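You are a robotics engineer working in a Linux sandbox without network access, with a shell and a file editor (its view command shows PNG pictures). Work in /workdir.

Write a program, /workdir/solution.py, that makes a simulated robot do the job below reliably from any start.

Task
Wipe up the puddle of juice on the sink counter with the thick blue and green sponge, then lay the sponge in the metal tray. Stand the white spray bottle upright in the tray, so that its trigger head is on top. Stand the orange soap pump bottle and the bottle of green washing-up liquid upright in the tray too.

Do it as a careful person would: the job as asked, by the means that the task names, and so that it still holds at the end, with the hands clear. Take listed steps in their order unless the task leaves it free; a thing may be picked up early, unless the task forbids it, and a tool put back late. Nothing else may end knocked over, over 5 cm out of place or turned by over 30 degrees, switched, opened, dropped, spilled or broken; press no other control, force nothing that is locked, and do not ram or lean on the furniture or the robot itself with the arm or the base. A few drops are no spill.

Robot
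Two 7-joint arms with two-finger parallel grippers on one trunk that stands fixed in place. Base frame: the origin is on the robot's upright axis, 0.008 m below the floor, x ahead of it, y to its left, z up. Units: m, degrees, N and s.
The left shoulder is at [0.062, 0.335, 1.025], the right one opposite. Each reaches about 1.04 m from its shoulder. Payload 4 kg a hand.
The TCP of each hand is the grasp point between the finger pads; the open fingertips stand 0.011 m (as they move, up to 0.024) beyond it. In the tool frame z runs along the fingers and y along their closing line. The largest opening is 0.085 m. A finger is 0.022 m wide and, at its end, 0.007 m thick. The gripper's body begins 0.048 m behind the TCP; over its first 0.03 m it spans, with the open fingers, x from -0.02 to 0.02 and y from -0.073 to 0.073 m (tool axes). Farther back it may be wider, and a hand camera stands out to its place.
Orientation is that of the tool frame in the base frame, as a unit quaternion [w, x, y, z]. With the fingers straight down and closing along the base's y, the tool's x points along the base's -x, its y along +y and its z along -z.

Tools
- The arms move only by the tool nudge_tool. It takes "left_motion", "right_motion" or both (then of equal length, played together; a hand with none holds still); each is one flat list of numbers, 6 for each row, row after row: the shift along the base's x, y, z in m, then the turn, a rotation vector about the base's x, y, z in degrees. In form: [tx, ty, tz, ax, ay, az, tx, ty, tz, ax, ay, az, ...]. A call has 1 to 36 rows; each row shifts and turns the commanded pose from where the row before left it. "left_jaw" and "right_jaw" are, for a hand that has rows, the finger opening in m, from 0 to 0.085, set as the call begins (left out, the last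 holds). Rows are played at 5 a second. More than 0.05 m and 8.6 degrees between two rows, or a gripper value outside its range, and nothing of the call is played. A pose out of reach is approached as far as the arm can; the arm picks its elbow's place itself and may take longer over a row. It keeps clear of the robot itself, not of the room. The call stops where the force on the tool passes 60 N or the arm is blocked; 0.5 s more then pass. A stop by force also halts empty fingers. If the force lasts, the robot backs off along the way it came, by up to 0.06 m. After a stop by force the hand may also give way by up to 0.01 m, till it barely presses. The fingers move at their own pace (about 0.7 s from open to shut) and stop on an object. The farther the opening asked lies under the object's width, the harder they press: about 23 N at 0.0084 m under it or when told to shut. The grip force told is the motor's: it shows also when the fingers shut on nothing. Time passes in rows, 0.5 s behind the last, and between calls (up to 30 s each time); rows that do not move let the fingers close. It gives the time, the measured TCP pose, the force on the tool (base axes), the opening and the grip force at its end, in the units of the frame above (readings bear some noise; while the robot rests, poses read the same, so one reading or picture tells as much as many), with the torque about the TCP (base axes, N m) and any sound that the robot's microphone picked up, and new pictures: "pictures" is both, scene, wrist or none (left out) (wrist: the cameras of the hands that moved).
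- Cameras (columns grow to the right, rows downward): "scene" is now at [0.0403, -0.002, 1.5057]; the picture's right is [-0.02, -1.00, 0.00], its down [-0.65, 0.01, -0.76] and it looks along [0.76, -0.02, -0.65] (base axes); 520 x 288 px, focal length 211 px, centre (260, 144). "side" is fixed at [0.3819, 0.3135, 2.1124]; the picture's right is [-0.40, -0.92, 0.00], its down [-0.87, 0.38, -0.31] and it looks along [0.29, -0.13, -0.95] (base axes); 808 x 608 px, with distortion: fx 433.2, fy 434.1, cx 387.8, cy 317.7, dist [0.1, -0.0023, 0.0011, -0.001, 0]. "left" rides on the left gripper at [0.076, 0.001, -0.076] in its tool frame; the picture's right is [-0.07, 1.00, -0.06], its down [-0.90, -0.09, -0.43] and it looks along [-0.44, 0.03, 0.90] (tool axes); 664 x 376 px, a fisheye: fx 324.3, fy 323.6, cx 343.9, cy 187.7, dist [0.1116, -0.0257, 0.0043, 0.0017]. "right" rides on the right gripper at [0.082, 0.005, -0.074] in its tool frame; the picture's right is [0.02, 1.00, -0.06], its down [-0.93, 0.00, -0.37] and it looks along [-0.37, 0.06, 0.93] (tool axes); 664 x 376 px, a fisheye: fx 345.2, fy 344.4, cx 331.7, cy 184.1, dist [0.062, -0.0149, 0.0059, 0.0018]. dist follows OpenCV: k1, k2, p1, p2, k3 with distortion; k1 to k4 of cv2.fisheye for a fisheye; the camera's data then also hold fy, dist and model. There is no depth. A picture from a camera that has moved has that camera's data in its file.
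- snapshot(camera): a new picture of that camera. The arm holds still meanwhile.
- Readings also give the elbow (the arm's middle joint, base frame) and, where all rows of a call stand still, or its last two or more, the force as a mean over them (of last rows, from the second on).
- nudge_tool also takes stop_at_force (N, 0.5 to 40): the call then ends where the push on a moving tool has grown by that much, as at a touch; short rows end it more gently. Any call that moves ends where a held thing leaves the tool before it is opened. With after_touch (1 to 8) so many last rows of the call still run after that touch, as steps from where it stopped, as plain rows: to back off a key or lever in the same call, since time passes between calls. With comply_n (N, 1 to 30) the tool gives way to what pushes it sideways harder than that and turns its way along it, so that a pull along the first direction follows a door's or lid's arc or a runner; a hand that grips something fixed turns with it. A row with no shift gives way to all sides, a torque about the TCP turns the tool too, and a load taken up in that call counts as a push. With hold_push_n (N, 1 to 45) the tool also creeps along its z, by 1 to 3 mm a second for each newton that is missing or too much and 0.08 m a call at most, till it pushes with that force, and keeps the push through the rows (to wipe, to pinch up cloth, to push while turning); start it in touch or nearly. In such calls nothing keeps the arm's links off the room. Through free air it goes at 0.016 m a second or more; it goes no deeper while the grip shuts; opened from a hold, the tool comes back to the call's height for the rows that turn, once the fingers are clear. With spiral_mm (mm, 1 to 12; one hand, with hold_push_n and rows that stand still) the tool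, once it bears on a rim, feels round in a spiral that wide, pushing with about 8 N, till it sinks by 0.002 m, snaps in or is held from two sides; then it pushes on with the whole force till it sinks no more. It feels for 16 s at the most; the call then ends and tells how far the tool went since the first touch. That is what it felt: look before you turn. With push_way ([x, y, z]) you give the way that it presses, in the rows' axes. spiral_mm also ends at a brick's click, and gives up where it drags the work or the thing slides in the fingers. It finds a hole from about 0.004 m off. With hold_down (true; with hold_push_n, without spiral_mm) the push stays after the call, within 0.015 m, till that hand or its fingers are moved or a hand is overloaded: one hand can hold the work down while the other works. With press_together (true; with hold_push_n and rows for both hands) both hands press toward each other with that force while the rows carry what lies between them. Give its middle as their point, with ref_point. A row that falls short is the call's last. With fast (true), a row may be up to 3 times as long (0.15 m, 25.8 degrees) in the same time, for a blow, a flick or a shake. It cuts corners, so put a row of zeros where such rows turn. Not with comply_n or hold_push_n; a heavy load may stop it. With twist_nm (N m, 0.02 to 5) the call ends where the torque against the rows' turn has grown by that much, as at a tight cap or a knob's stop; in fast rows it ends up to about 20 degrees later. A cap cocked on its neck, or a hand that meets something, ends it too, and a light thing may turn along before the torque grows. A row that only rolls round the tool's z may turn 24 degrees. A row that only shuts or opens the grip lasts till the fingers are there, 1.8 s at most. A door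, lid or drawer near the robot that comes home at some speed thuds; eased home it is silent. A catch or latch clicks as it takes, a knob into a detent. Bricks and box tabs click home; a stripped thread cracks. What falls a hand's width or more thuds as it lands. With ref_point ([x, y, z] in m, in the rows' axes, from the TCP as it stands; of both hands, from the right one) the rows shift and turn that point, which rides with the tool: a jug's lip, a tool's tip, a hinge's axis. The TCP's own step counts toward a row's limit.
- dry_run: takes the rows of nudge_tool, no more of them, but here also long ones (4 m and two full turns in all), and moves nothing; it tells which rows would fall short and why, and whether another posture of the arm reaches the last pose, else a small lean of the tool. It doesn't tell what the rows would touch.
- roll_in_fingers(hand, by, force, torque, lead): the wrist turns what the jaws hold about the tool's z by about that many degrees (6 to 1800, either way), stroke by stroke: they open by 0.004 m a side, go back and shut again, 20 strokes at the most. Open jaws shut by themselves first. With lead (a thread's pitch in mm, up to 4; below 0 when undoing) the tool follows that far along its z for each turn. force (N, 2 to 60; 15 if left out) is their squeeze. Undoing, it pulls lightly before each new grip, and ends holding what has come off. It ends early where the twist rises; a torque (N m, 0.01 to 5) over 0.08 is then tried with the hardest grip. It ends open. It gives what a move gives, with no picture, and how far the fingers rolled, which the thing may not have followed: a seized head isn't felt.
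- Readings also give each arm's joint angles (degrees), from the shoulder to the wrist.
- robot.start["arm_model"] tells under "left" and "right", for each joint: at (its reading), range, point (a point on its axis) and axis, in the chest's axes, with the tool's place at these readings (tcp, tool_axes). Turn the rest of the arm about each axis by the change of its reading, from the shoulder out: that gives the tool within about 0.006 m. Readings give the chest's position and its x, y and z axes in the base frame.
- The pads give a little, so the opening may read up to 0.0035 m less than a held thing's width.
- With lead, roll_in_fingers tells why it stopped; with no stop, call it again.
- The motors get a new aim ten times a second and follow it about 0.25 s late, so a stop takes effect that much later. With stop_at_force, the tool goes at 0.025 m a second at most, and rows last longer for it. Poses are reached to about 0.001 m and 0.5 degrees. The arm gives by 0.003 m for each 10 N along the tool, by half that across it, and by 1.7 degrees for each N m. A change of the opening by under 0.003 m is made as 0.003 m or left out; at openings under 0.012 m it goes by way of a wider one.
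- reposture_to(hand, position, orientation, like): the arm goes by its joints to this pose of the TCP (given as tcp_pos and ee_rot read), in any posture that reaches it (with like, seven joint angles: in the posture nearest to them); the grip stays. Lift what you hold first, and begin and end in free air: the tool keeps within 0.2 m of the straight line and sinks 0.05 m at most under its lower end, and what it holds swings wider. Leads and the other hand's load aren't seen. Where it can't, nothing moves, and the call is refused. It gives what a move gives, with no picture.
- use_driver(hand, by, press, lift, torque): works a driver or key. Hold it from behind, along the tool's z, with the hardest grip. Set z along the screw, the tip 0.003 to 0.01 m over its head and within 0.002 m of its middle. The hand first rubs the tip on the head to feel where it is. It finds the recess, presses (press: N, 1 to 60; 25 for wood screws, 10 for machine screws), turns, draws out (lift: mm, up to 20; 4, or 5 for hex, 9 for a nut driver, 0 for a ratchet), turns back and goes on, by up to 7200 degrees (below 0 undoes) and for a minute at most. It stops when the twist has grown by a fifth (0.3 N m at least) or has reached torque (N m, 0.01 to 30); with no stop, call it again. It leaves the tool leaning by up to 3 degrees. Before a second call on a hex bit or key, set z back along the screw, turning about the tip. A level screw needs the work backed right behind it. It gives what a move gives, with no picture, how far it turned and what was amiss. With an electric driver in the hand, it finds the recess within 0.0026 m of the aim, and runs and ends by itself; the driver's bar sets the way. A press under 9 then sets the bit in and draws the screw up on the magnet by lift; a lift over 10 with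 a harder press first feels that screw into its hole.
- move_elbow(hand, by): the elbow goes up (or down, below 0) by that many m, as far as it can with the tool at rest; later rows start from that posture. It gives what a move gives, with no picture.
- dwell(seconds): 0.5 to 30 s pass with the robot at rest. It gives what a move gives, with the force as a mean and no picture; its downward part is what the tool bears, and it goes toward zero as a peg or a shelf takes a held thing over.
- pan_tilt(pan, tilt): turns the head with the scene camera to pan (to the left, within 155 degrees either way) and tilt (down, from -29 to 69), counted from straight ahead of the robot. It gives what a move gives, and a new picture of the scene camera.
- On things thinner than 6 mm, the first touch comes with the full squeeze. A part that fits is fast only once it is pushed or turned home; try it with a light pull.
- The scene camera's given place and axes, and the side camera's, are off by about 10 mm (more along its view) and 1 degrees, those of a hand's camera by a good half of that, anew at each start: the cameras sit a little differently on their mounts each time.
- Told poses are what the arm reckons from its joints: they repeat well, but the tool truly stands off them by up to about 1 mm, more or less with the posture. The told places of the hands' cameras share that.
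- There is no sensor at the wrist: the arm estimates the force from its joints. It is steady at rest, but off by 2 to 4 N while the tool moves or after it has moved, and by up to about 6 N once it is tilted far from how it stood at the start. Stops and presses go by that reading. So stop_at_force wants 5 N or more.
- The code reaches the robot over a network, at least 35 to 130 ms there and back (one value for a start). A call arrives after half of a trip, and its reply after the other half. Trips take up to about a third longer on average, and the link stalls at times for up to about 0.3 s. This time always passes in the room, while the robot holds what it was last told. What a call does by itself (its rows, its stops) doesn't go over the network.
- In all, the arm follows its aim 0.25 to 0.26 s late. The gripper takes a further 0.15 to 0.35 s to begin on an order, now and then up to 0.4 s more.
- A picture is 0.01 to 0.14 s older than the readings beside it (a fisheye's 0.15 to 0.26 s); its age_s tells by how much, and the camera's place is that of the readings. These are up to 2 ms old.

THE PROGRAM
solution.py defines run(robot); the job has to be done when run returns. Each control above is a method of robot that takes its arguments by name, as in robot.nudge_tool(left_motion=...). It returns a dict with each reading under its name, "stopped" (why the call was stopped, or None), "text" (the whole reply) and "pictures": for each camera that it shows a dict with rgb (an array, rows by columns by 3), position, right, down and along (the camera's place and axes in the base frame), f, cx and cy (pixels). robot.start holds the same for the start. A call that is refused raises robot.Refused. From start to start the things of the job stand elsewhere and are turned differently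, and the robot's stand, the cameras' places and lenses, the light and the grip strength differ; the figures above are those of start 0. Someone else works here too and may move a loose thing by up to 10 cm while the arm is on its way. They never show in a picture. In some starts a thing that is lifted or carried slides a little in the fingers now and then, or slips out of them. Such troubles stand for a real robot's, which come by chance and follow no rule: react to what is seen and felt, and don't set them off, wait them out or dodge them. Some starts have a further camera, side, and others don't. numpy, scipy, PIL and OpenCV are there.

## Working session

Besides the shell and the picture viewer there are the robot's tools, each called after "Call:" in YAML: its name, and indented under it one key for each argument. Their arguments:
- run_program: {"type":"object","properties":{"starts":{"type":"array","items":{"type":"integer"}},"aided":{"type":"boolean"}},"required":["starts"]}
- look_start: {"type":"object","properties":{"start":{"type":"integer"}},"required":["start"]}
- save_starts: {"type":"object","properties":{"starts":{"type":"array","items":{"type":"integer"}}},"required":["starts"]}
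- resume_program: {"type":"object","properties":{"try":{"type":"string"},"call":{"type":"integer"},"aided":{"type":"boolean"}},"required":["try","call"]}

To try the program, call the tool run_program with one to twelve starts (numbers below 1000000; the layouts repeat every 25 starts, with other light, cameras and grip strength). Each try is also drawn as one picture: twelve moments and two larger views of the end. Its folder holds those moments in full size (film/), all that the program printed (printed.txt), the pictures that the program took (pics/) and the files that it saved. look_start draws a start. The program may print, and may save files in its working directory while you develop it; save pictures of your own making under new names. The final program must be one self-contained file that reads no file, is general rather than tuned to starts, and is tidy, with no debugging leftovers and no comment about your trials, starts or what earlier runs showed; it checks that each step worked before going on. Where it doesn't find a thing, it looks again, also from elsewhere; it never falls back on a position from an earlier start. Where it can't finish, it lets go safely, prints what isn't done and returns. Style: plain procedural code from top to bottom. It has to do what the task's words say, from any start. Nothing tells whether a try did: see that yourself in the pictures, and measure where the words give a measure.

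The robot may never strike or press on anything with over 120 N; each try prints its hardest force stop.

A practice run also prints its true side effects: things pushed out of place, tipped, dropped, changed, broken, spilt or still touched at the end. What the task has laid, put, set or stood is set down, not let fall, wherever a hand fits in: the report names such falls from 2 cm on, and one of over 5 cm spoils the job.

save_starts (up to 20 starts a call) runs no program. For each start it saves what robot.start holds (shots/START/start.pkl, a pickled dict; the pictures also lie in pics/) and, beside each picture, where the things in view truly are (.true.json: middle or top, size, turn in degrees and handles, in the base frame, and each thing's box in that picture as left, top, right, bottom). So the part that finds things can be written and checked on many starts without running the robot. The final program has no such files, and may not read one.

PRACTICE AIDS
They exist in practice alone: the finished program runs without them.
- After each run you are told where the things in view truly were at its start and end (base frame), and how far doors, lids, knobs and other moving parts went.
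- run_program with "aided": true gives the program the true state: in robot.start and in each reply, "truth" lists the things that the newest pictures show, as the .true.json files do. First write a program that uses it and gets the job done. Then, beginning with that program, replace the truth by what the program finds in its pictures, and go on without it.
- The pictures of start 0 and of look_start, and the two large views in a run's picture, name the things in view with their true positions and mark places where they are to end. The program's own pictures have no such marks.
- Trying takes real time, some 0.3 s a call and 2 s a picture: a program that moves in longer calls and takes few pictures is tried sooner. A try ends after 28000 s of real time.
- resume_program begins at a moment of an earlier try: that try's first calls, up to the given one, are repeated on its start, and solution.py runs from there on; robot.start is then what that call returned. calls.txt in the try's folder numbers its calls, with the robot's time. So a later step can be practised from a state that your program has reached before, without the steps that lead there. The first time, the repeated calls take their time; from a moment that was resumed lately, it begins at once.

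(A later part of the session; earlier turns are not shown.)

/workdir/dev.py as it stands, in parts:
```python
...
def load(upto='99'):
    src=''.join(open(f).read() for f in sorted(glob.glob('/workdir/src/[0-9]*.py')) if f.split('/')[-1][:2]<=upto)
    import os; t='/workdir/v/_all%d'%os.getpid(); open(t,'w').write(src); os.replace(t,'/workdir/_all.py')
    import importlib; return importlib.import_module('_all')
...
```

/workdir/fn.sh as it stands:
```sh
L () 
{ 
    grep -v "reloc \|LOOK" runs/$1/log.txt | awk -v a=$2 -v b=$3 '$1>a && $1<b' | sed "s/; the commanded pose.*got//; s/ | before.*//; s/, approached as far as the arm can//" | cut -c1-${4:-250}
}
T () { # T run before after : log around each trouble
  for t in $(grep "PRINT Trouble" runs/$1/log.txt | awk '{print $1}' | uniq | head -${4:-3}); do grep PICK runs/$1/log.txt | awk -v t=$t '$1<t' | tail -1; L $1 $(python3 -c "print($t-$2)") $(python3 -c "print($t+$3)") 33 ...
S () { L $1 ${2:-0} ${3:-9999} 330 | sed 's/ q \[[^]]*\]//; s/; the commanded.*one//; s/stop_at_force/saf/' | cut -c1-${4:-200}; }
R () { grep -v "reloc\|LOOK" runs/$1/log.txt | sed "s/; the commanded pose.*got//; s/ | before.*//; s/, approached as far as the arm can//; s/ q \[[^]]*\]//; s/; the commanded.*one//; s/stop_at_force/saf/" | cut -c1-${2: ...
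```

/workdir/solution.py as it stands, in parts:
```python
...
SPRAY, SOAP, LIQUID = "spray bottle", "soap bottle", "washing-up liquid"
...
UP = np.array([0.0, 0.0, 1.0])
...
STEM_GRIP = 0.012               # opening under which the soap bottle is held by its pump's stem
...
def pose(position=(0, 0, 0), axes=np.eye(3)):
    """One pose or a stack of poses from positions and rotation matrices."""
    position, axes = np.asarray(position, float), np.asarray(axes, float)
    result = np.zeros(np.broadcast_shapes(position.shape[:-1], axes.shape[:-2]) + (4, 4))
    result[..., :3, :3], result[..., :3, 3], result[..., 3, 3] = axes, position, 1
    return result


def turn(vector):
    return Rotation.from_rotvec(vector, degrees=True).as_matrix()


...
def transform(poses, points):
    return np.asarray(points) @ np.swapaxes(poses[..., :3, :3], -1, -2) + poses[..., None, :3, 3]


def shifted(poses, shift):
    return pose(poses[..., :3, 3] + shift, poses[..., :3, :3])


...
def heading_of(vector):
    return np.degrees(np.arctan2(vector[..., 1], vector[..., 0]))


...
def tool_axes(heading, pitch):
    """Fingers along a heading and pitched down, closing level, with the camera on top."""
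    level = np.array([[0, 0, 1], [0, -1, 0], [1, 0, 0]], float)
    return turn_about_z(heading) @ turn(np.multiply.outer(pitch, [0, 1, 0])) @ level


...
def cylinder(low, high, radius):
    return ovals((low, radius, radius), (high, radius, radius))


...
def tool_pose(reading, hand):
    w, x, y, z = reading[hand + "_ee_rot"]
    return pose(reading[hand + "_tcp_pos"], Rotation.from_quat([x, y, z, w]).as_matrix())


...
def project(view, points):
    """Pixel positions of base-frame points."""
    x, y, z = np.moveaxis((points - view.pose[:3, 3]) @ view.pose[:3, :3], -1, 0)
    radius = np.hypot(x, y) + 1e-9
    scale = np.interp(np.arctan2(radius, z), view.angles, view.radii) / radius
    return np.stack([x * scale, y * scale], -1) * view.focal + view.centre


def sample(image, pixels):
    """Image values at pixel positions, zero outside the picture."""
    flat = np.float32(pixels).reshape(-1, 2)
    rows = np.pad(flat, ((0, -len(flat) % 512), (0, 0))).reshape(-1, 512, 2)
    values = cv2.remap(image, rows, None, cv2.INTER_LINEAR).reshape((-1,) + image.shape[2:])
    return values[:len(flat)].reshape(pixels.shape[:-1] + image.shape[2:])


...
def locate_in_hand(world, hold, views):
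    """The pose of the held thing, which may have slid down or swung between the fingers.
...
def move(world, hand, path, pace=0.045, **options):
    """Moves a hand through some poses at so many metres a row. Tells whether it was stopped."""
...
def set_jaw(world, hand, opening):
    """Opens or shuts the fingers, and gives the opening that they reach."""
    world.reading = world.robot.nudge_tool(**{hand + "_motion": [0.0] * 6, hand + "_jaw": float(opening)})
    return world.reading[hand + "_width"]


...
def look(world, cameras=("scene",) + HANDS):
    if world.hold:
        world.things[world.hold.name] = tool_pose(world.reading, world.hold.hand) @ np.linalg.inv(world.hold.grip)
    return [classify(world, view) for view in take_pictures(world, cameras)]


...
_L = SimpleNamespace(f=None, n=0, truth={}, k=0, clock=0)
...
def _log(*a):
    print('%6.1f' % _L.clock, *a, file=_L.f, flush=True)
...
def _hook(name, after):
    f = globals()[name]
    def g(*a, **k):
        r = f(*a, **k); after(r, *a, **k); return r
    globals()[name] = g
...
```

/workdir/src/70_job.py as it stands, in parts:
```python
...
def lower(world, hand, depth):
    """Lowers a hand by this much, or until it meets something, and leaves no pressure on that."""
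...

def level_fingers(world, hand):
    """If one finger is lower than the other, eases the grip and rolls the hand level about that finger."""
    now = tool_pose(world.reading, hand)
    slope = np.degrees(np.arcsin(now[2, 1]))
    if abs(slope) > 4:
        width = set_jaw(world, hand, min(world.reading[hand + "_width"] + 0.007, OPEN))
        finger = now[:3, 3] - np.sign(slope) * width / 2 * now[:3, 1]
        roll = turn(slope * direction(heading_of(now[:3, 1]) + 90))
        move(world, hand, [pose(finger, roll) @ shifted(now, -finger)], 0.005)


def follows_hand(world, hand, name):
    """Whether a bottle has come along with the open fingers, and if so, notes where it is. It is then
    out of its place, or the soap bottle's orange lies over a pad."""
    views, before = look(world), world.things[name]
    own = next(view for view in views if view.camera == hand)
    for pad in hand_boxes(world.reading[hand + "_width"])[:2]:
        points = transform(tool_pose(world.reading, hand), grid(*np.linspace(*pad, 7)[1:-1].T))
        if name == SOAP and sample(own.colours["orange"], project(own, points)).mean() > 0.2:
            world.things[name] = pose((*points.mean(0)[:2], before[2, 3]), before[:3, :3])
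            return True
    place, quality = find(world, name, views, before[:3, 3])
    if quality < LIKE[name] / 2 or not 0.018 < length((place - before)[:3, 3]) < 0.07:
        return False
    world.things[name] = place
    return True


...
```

```bash
cd /workdir && python3 - <<'E'
p='src/70_job.py';s=open(p).read()
new='''def leave_stem(world, hand):
    """Opens the fingers from the pump's stem, where they have hardly any play. The wrist dips to clear the
    spout. As long as the head is seen to follow a finger, they close again and try at another height."""
    now, head = tool_pose(world.reading, hand), transform(world.things[SOAP], cylinder(0.165, 0.17, 0.005))
    set_jaw(world, hand, 0.014)
    move(world, hand, [pose(now[:3, 3], turn(3 * np.cross(now[:3, 2], UP)) @ now[:3, :3])])
    for attempt in range(12):
        if attempt % 4 == 0:
            lower(world, hand, 0.005)
        move(world, hand, [shifted(tool_pose(world.reading, hand), 0.0005 * UP)])
        set_jaw(world, hand, 0.05)
        view = look(world, [hand])[0]
        if sample(view.colours["orange"], project(view, head)).mean() > 0.6:
            return
        set_jaw(world, hand, 0.014)


def follows_hand('''
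s=s.replace('def follows_hand(',new)
a='''    level_fingers(world, hand)
    set_jaw('''
assert s.count(a)==1
s=s.replace(a,'''    if world.reading[hand + "_width"] < STEM_GRIP:
        leave_stem(world, hand)
'''+a)
open(p,'w').write(s)
E
cat > rel_tail.py <<'E'


def survey(world):
    d = _pk.load(open('/workdir/runs/041_start5115/look04.pkl', 'rb'))
    vars(world).update({k: v for k, v in d['world'].items() if k != 'reading'})
def work(world):
    hand = 'left'; home = tool_pose(world.reading, hand); hold = world.hold
    def off(tag):
        c = (np.array(_L.truth[SOAP]['centre']) - world.reading['left_tcp_pos']) @ home[:3, :3]
        _log('OFF', tag, 'y %.0f z %.0f' % (1000 * c[1], 1000 * c[2]), 'tilt', _L.truth[SOAP]['tilt'], 'yaw', _L.truth[SOAP]['yaw'], 'Fz', world.reading['left_force'][2], 'h', world.reading['left_tcp_pos'][2], 'w', world.reading['left_width'])
    _hook('look', lambda *a, **k: off('look'))
    for _ in range(6):
        world.hold = hold; world.things[SOAP] = locate_in_hand(world, hold, []); world.hold = None
        leave_stem(world, hand); off('DONE')
        if set_jaw(world, hand, 0) > 0.012: break
        move(world, hand, [shifted(home, 0.01 * UP)], 0.005)
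        move(world, hand, [shifted(home, -0.01 * UP)], 0.004, stop_at_force=6); off('again')
E
bash build.sh && cat rel_tail.py >> solution.py
```

```text
1691 solution.py
```

Call:
resume_program:
  try: "041_start5115"
  call: 164
  aided: true

```text
start 5115: the program ran to its end; ended at 505 s after 282 calls; force stops 0; side effects: hand soap is still touched; hand soap pump is still touched; picture: runs/043_start5115/film.png
truly, at the start (base frame, m): sponge middle [0.733, 0.344, 0.932]; baking tray middle [0.724, -0.095, 0.928], turned 99.0 degrees; spray bottle middle [0.62, -0.502, 1.051], turned 162.0 degrees; hand soap bottle middle [0.936, 0.129, 0.985], turned -3.0 degrees; washing-up liquid bottle middle [0.833, 0.24, 1.017], turned -1.0 degrees
truly, at the end (base frame, m): sponge middle [0.645, -0.016, 0.936]; baking tray middle [0.724, -0.095, 0.928], turned 99.0 degrees; spray bottle middle [0.798, -0.206, 1.055], turned 170.0 degrees; hand soap bottle middle [0.925, 0.117, 0.986], turned -44.0 degrees; washing-up liquid bottle middle [0.833, 0.24, 1.017], turned -1.0 degrees; hand soap pump middle [0.921, 0.112, 1.082], slid to -0.0 (shut 0.0, open 0.012); washing-up liquid cap middle [0.833, 0.24, 1.11], turned -1.0 degrees; scouring pad middle [0.947, 0.328, 0.92], turned -177.0 degrees; dish cloth middle [0.948, 0.412, 0.921], its own corners [[1.041, 0.462, 0.919], [0.852, 0.453, 0.919], [0.852, 0.448, 0.925], [1.039, 0.46, 0.925]], 58% lying open; spray bottle trigger middle [0.834, -0.212, 1.145], turned to -0.0 degrees (shut 0.0, open 20.0)
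truly, parts that move: hand soap pump slides from 0 (shut) to 12 (open) mm: -0 at the start, -0 to -0 on the way, -0 at the end; spray bottle trigger turns from 0 (shut) to 20 (open) degrees: -0 at the start, -0 to -0 on the way, -0 at the end
Not done: the soap bottle isn't in the tray as asked; the washing-up liquid isn't in the tray as asked.
```

```bash
cd /workdir && grep "OFF\|Error" runs/043_start5115/log.txt
```

```text
 216.2 OFF look y 23 z -6 tilt 1 yaw -8.0 Fz -5.3 h 1.0663 w 0.0499
 221.4 OFF look y 12 z -13 tilt 1 yaw 3.0 Fz -3.5 h 1.0667 w 0.0509
 224.9 OFF look y -14 z -7 tilt 1 yaw 19.0 Fz -4.0 h 1.0668 w 0.0499
 228.6 OFF look y 12 z -11 tilt 2 yaw 7.0 Fz -4.1 h 1.0672 w 0.0499
 235.2 OFF look y 27 z -5 tilt 5 yaw 13.0 Fz -5.1 h 1.0678 w 0.0499
 239.0 OFF look y 29 z -4 tilt 7 yaw 13.0 Fz -3.9 h 1.068 w 0.0499
 243.9 OFF look y 20 z -18 tilt 4 yaw 10.0 Fz -1.1 h 1.0679 w 0.0496
 247.4 OFF look y -19 z -6 tilt 3 yaw 11.0 Fz -2.8 h 1.0677 w 0.0499
 254.5 OFF look y -23 z 1 tilt 4 yaw -1.0 Fz -4.8 h 1.0683 w 0.0496
 258.7 OFF look y -25 z 1 tilt 5 yaw -18.0 Fz -4.9 h 1.0686 w 0.0499
 263.0 OFF look y -25 z 1 tilt 5 yaw -21.0 Fz -5.2 h 1.0687 w 0.0504
 267.0 OFF look y -23 z 2 tilt 4 yaw -18.0 Fz -5.2 h 1.0692 w 0.0499
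 269.1 OFF DONE y -2 z 5 tilt 3 yaw -24.0 Fz -5.2 h 1.0689 w 0.0141
 274.3 OFF again y 1 z 1 tilt 0 yaw -30.0 Fz -1.6 h 1.066 w 0.0072
 281.8 OFF look y 9 z 1 tilt 6 yaw -29.0 Fz -3.2 h 1.0662 w 0.0499
 285.4 OFF look y 18 z 5 tilt 3 yaw -36.0 Fz -3.9 h 1.0665 w 0.0496
 289.6 OFF look y 24 z 7 tilt 3 yaw -36.0 Fz -3.9 h 1.067 w 0.0504
 293.8 OFF look y 25 z 8 tilt 5 yaw -36.0 Fz -4.0 h 1.0675 w 0.0499
 300.1 OFF look y 11 z 14 tilt 6 yaw -38.0 Fz 2.2 h 1.0645 w 0.0504
 303.7 OFF look y 12 z 14 tilt 6 yaw -38.0 Fz 1.6 h 1.0646 w 0.0504
 307.2 OFF look y 13 z 14 tilt 6 yaw -38.0 Fz 1.3 h 1.0645 w 0.0504
 310.9 OFF look y 12 z 15 tilt 6 yaw -38.0 Fz 1.8 h 1.0648 w 0.0496
 316.9 OFF look y 12 z 14 tilt 6 yaw -38.0 Fz 0.5 h 1.065 w 0.0496
 320.7 OFF look y 5 z 15 tilt 0 yaw -38.0 Fz -2.5 h 1.0645 w 0.0496
 320.7 OFF DONE y 5 z 15 tilt 0 yaw -38.0 Fz -2.5 h 1.0645 w 0.0496
 326.2 OFF again y 1 z 12 tilt 3 yaw -43.0 Fz -2.5 h 1.0661 w 0.0072
 332.7 OFF look y 9 z 13 tilt 6 yaw -43.0 Fz -4.4 h 1.0658 w 0.0499
 336.1 OFF look y 17 z 15 tilt 3 yaw -43.0 Fz -5.0 h 1.0656 w 0.0499
 340.2 OFF look y 24 z 16 tilt 3 yaw -42.0 Fz -5.3 h 1.0665 w 0.0504
 343.9 OFF look y 20 z 17 tilt 3 yaw -42.0 Fz -4.1 h 1.0659 w 0.0499
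 350.0 OFF look y 3 z 21 tilt 0 yaw -38.0 Fz -2.0 h 1.0647 w 0.0504
 350.0 OFF DONE y 3 z 21 tilt 0 yaw -38.0 Fz -2.0 h 1.0647 w 0.0504
 354.8 OFF again y 0 z 16 tilt 2 yaw -39.0 Fz -1.4 h 1.0659 w 0.0077
 361.3 OFF look y -15 z 21 tilt 1 yaw -39.0 Fz -3.8 h 1.0651 w 0.0499
 365.7 OFF look y 21 z 20 tilt 2 yaw -40.0 Fz -4.3 h 1.0654 w 0.0499
 370.2 OFF look y 23 z 20 tilt 2 yaw -48.0 Fz -4.2 h 1.0657 w 0.0499
 373.5 OFF look y 23 z 20 tilt 2 yaw -49.0 Fz -4.6 h 1.0666 w 0.0499
 379.9 OFF look y 4 z 25 tilt 0 yaw -47.0 Fz -2.6 h 1.0645 w 0.0504
 379.9 OFF DONE y 4 z 25 tilt 0 yaw -47.0 Fz -2.6 h 1.0645 w 0.0504
 384.6 OFF again y 1 z 22 tilt 4 yaw -48.0 Fz -2.3 h 1.0657 w 0.0
 390.9 OFF look y -9 z 19 tilt 6 yaw -49.0 Fz -2.6 h 1.0655 w 0.0499
 394.4 OFF look y -22 z 18 tilt 2 yaw -47.0 Fz -3.8 h 1.0658 w 0.0499
 398.8 OFF look y 23 z 20 tilt 1 yaw -50.0 Fz -4.8 h 1.0655 w 0.0499
 403.3 OFF look y 23 z 20 tilt 1 yaw -51.0 Fz -4.7 h 1.0662 w 0.0504
 409.1 OFF look y 12 z 20 tilt 6 yaw -51.0 Fz -2.3 h 1.0654 w 0.0504
 412.9 OFF look y 12 z 22 tilt 6 yaw -48.0 Fz -2.4 h 1.0656 w 0.0504
 416.4 OFF look y 22 z 21 tilt 1 yaw -47.0 Fz -3.5 h 1.0653 w 0.0496
 421.0 OFF look y 26 z 22 tilt 6 yaw -47.0 Fz -1.7 h 1.0665 w 0.0496
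 428.4 OFF look y 30 z 19 tilt 5 yaw -44.0 Fz -0.8 h 1.0662 w 0.0496
 431.9 OFF look y 30 z 20 tilt 6 yaw -44.0 Fz -1.2 h 1.0662 w 0.0504
 435.6 OFF look y 25 z 20 tilt 9 yaw -43.0 Fz -1.4 h 1.0673 w 0.0504
 440.1 OFF look y 34 z 18 tilt 2 yaw -44.0 Fz -4.3 h 1.0671 w 0.0504
 441.6 OFF DONE y 15 z 22 tilt 2 yaw -44.0 Fz -4.5 h 1.0676 w 0.0136
 445.9 OFF again y 8 z 20 tilt 1 yaw -44.0 Fz -2.0 h 1.0649 w 0.0
 452.4 OFF look y 21 z 20 tilt 12 yaw -43.0 Fz 1.6 h 1.0674 w 0.0496
 456.1 OFF look y 22 z 19 tilt 12 yaw -43.0 Fz 1.9 h 1.0674 w 0.0504
 459.9 OFF look y 21 z 20 tilt 12 yaw -43.0 Fz 1.5 h 1.0673 w 0.0504
 463.6 OFF look y 21 z 20 tilt 12 yaw -43.0 Fz 1.8 h 1.0674 w 0.0499
 469.4 OFF look y 22 z 19 tilt 12 yaw -43.0 Fz 0.3 h 1.0678 w 0.0499
 473.9 OFF look y 22 z 19 tilt 12 yaw -43.0 Fz 0.9 h 1.0674 w 0.0496
 477.8 OFF look y 22 z 19 tilt 12 yaw -43.0 Fz -0.2 h 1.0674 w 0.0496
 481.5 OFF look y 22 z 18 tilt 12 yaw -43.0 Fz -0.2 h 1.0675 w 0.0504
 487.2 OFF look y 22 z 19 tilt 12 yaw -43.0 Fz -0.5 h 1.0674 w 0.0504
 491.1 OFF look y 21 z 19 tilt 12 yaw -43.0 Fz -0.4 h 1.0675 w 0.0499
 495.3 OFF look y 32 z 19 tilt 3 yaw -44.0 Fz -5.2 h 1.0675 w 0.0504
 499.1 OFF look y 34 z 19 tilt 3 yaw -44.0 Fz -5.2 h 1.0684 w 0.0504
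 500.3 OFF DONE y 16 z 20 tilt 3 yaw -44.0 Fz -5.4 h 1.0675 w 0.0144
 504.7 OFF again y 7 z 21 tilt 3 yaw -44.0 Fz -2.2 h 1.0654 w 0.0
```

```bash
cd /workdir && python3 - <<'E'
p='src/70_job.py';s=open(p).read()
old=s[s.index('def leave_stem'):s.index('def follows_hand(')]
new='''def leave_stem(world, hand):
    """Opens the fingers from the pump's stem, where they have hardly any play. The wrist dips to clear
    the spout, and both fingers bear on the collar, so that they slide off it together."""
    now = tool_pose(world.reading, hand)
    move(world, hand, [pose(now[:3, 3] - 0.007 * UP, turn(3 * np.cross(now[:3, 2], UP)) @ now[:3, :3])], 0.004)
    set_jaw(world, hand, 0.034)


'''
open(p,'w').write(s.replace(old,new))
E
cat > rel_tail.py <<'E'


def survey(world):
    d = _pk.load(open('/workdir/runs/041_start5115/look04.pkl', 'rb'))
    vars(world).update({k: v for k, v in d['world'].items() if k != 'reading'})
def work(world):
    hand = 'left'; home = tool_pose(world.reading, hand); hold = world.hold
    def off(tag):
        c = (np.array(_L.truth[SOAP]['centre']) - world.reading['left_tcp_pos']) @ home[:3, :3]
        _log('OFF', tag, 'y %.0f z %.0f' % (1000 * c[1], 1000 * c[2]), 'tilt', _L.truth[SOAP]['tilt'], 'yaw', _L.truth[SOAP]['yaw'], 'Fz', world.reading['left_force'][2], 'h', world.reading['left_tcp_pos'][2], 'w', world.reading['left_width'])
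    for _ in range(4):
        leave_stem(world, hand); off('opened')
        set_jaw(world, hand, 0.048); off('wider')
        set_jaw(world, hand, 0.032)
        at = np.array(_L.truth[SOAP]['centre']) - 0.002 * home[:3, 2]
        for z in (1.0655, 1.0665, 1.0645, 1.0675):
            move(world, hand, [pose((*at[:2], z), tool_axes(heading_of(home[:3, 2]), -3))], 0.005)
            if set_jaw(world, hand, 0) < 0.012: break
            set_jaw(world, hand, 0.032)
        else: break
        move(world, hand, [pose((*at[:2], 1.078), home[:3, :3])], 0.005)
        move(world, hand, [pose((*at[:2], 1.055), home[:3, :3])], 0.004, stop_at_force=6); off('again')
E
bash build.sh && cat rel_tail.py >> solution.py
```

```text
1682 solution.py
```

Call:
resume_program:
  try: "041_start5115"
  call: 164
  aided: true

```text
start 5115: the program ran to its end; ended at 279 s after 50 calls; force stops 0; side effects: hand soap pump is still touched; picture: runs/044_start5115/film.png
truly, at the start (base frame, m): sponge middle [0.733, 0.344, 0.932]; baking tray middle [0.724, -0.095, 0.928], turned 99.0 degrees; spray bottle middle [0.62, -0.502, 1.051], turned 162.0 degrees; hand soap bottle middle [0.936, 0.129, 0.985], turned -3.0 degrees; washing-up liquid bottle middle [0.833, 0.24, 1.017], turned -1.0 degrees
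truly, at the end (base frame, m): sponge middle [0.645, -0.016, 0.936]; baking tray middle [0.724, -0.095, 0.928], turned 99.0 degrees; spray bottle middle [0.798, -0.206, 1.055], turned 170.0 degrees; hand soap bottle middle [0.898, 0.107, 0.985], turned -18.0 degrees; washing-up liquid bottle middle [0.833, 0.24, 1.017], turned -1.0 degrees; hand soap pump middle [0.896, 0.105, 1.081], slid to -0.0 (shut 0.0, open 0.012); washing-up liquid cap middle [0.833, 0.24, 1.11], turned -1.0 degrees; scouring pad middle [0.947, 0.328, 0.92], turned -177.0 degrees; spray bottle trigger middle [0.834, -0.212, 1.145], turned to -0.0 degrees (shut 0.0, open 20.0); dish cloth middle [0.948, 0.412, 0.921], its own corners [[1.041, 0.462, 0.919], [0.852, 0.453, 0.919], [0.852, 0.448, 0.925], [1.039, 0.46, 0.925]], 58% lying open
truly, parts that move: hand soap pump slides from 0 (shut) to 12 (open) mm: -0 at the start, -0 to 0.5 on the way, -0 at the end; spray bottle trigger turns from 0 (shut) to 20 (open) degrees: -0 at the start, -0 to -0 on the way, -0 at the end
Not done: the soap bottle isn't in the tray as asked; the washing-up liquid isn't in the tray as asked.
```

```bash
cd /workdir && . fn.sh; R 044_start5115 150 | head -3; grep "OFF\|Error" runs/044_start5115/log.txt
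```

```text
 210.8 #1 nudge l 3  [0.9033, 0.113, 1.0647] F [0.8, -0.4, 2.5] w 0.0072 31.4   
 213.0 #2 nudge l 1 {'left_jaw': 0.034} [0.9034, 0.1131, 1.0651] F [1.2, 0.4, -3.3] w 0.0339 0.0   
 213.0 OFF opened y 1 z 3 tilt 0 yaw -4.0 Fz -3.3 h 1.0651 w 0.0339
 213.0 OFF opened y 1 z 3 tilt 0 yaw -4.0 Fz -3.3 h 1.0651 w 0.0339
 214.9 OFF wider y 1 z 3 tilt 0 yaw -4.0 Fz -3.6 h 1.0642 w 0.048
 227.1 OFF again y 0 z -2 tilt 2 yaw -9.0 Fz -1.5 h 1.066 w 0.0072
 230.2 OFF opened y 1 z 2 tilt 0 yaw -9.0 Fz -3.1 h 1.0654 w 0.0339
 231.3 OFF wider y 1 z 2 tilt 0 yaw -9.0 Fz -3.0 h 1.0654 w 0.048
 242.6 OFF again y 0 z -6 tilt 2 yaw -13.0 Fz -0.4 h 1.0662 w 0.0072
 245.9 OFF opened y 1 z -2 tilt 0 yaw -12.0 Fz -1.4 h 1.0655 w 0.0339
 247.1 OFF wider y 1 z -2 tilt 0 yaw -12.0 Fz -1.5 h 1.0655 w 0.048
 261.4 OFF again y 0 z -3 tilt 3 yaw -16.0 Fz -2.2 h 1.066 w 0.0077
 264.7 OFF opened y 1 z 1 tilt 0 yaw -16.0 Fz -2.2 h 1.0648 w 0.0339
 265.9 OFF wider y 1 z 1 tilt 0 yaw -16.0 Fz -2.2 h 1.0648 w 0.048
 279.2 OFF again y 1 z -2 tilt 2 yaw -18.0 Fz -3.0 h 1.0659 w 0.0077
```

```bash
cd /workdir && ls && cat build.sh && cat fn.sh && cat resume3_tail.py && wc -l src/* && diff -r src_v5 src
```

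```text
_all.py
brief.sh
build.sh
cal.pkl
camlib.py
chk34.py
debug_tail.py
dev.py
drop_tail.py
exp_head.py
fn.sh
kin.py
lk.py
lying.pkl
m34.py
mont.py
par.sh
pics
pm.py
rect.py
rel_tail.py
resume2_tail.py
resume3_tail.py
resume_tail.py
runs
shots
solution.py
solution_final_v5.py
src
src_v1
src_v2
src_v3
src_v4
src_v5
start0
stem_tail.py
t1.py
t10.py
t11.py
t12.py
t13.py
t14.py
t15.py
t16.py
t17.py
t2.py
t20.py
t21.py
t22.py
t23.py
t24.py
t25.py
t26.py
t27.py
t28.py
t29.py
t3.py
t30.py
t31.py
t32.py
t33.py
t34.py
t35.py
t36.py
t37.py
t38.py
t39.py
t4.py
t40.py
t41.py
t42.py
t43.py
t44.py
t45.py
t46.py
t47.py
t48.py
t49.py
t5.py
t50.py
t51.py
t52.py
t53.py
t54.py
t55.py
t56.py
t57.py
t58.py
t59.py
t6.py
t60.py
t61.py
t7.py
t8.py
t9.py
v
variants.py
worlds.pkl
cd /workdir; cat src/[0-9]*.py > solution.py; [ "$1" = final ] || cat debug_tail.py >> solution.py; python3 -c "import solution" && wc -l solution.py
L () 
{ 
    grep -v "reloc \|LOOK" runs/$1/log.txt | awk -v a=$2 -v b=$3 '$1>a && $1<b' | sed "s/; the commanded pose.*got//; s/ | before.*//; s/, approached as far as the arm can//" | cut -c1-${4:-250}
}
T () { # T run before after : log around each trouble
  for t in $(grep "PRINT Trouble" runs/$1/log.txt | awk '{print $1}' | uniq | head -${4:-3}); do grep PICK runs/$1/log.txt | awk -v t=$t '$1<t' | tail -1; L $1 $(python3 -c "print($t-$2)") $(python3 -c "print($t+$3)") 330 | sed 's/ q \[[^]]*\]//; s/; the commanded.*one//; s/stop_at_force/saf/' | cut -c1-200; echo; done; }
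S () { L $1 ${2:-0} ${3:-9999} 330 | sed 's/ q \[[^]]*\]//; s/; the commanded.*one//; s/stop_at_force/saf/' | cut -c1-${4:-200}; }
R () { grep -v "reloc\|LOOK" runs/$1/log.txt | sed "s/; the commanded pose.*got//; s/ | before.*//; s/, approached as far as the arm can//; s/ q \[[^]]*\]//; s/; the commanded.*one//; s/stop_at_force/saf/" | cut -c1-${2:-200}; }


# ---- practice harness: goes on from the slip of 035_start5115 (call 148)
def survey(world):
    d = _pk.load(open('/workdir/runs/036_start5115/look23.pkl', 'rb'))
    vars(world).update({k: v for k, v in d['world'].items() if k != 'reading'})
    tool = tool_pose(world.reading, 'left')
    tool[2, 3] = world.things[SOAP][2, 3] + 0.132
    grip = np.linalg.inv(world.things[SOAP]) @ tool
    _log('GRIP', _r(grip[:3, 3]), 'az', heading_of(grip[:3, 2]), 'pitch', np.degrees(np.arcsin(-grip[2, 2])), world.reading['left_width'], world.reading['left_grip_force'])
    world.hold = SimpleNamespace(name=SOAP, hand='left', grip=grip, taken=grip, width=0.026)
    let_go(world)
    for hand in HANDS:
        park(world, hand)
    take_stock(world, look(world))
def work(world): pass
  132 src/10_geometry.py
   80 src/15_shapes.py
   55 src/20_robot.py
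  187 src/30_camera.py
   44 src/35_counter.py
  224 src/40_things.py
   74 src/45_puddle.py
  142 src/50_room.py
  212 src/55_plan.py
  133 src/60_act.py
  328 src/70_job.py
 1611 total
diff -r src_v5/10_geometry.py src/10_geometry.py
24a25
> STEM_GRIP = 0.012               # opening under which the soap bottle is held by its pump's stem
diff -r src_v5/40_things.py src/40_things.py
200a201,204
>     if hold.name == SOAP and world.reading[hold.hand + "_width"] < STEM_GRIP:
>         # Shut on the pump's stem, the fingers fill the gap under its head and so lie square to it.
>         axes = tool_axes(heading_of(hold.grip[:3, 2]), 0) @ turn_about_z(180 * (hold.grip[2, 0] < 0))
>         return tool @ np.linalg.inv(backed(pose(0.15 * UP, axes), 0.004))
diff -r src_v5/70_job.py src/70_job.py
84d83
<             hold.taken = hold.grip
124a124,148
> def leave_stem(world, hand):
>     """Opens the fingers from the pump's stem, where they have hardly any play. The wrist dips to clear
>     the spout, and both fingers bear on the collar, so that they slide off it together."""
>     now = tool_pose(world.reading, hand)
>     move(world, hand, [pose(now[:3, 3] - 0.007 * UP, turn(3 * np.cross(now[:3, 2], UP)) @ now[:3, :3])], 0.004)
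>     set_jaw(world, hand, 0.034)
> 
> 
> def follows_hand(world, hand, name):
>     """Whether a bottle has come along with the open fingers, and if so, notes where it is. It is then
>     out of its place, or the soap bottle's orange lies over a pad."""
>     views, before = look(world), world.things[name]
>     own = next(view for view in views if view.camera == hand)
>     for pad in hand_boxes(world.reading[hand + "_width"])[:2]:
>         points = transform(tool_pose(world.reading, hand), grid(*np.linspace(*pad, 7)[1:-1].T))
>         if name == SOAP and sample(own.colours["orange"], project(own, points)).mean() > 0.2:
>             world.things[name] = pose((*points.mean(0)[:2], before[2, 3]), before[:3, :3])
>             return True
>     place, quality = find(world, name, views, before[:3, 3])
>     if quality < LIKE[name] / 2 or not 0.018 < length((place - before)[:3, 3]) < 0.07:
>         return False
>     world.things[name] = place
>     return True
> 
> 
127a152,153
>     if world.reading[hand + "_width"] < STEM_GRIP:
>         leave_stem(world, hand)
133c159
<         now, before = tool_pose(world.reading, hand), world.things[name]
---
>         now = tool_pose(world.reading, hand)
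135,136c161
<         place, quality = find(world, name, look(world), before[:3, 3])
<         if quality < LIKE[name] / 2 or not 0.018 < length((place - before)[:3, 3]) < 0.07:
---
>         if not follows_hand(world, hand, name):
138d162
<         world.things[name] = place
140c164
<         aside = np.clip((place - now)[:3, 3] @ now[:3, 1], -0.03, 0.03)
---
>         aside = np.clip((world.things[name] - now)[:3, 3] @ now[:3, 1], -0.03, 0.03)
175a200
>             world.hold.taken = world.hold.grip
```

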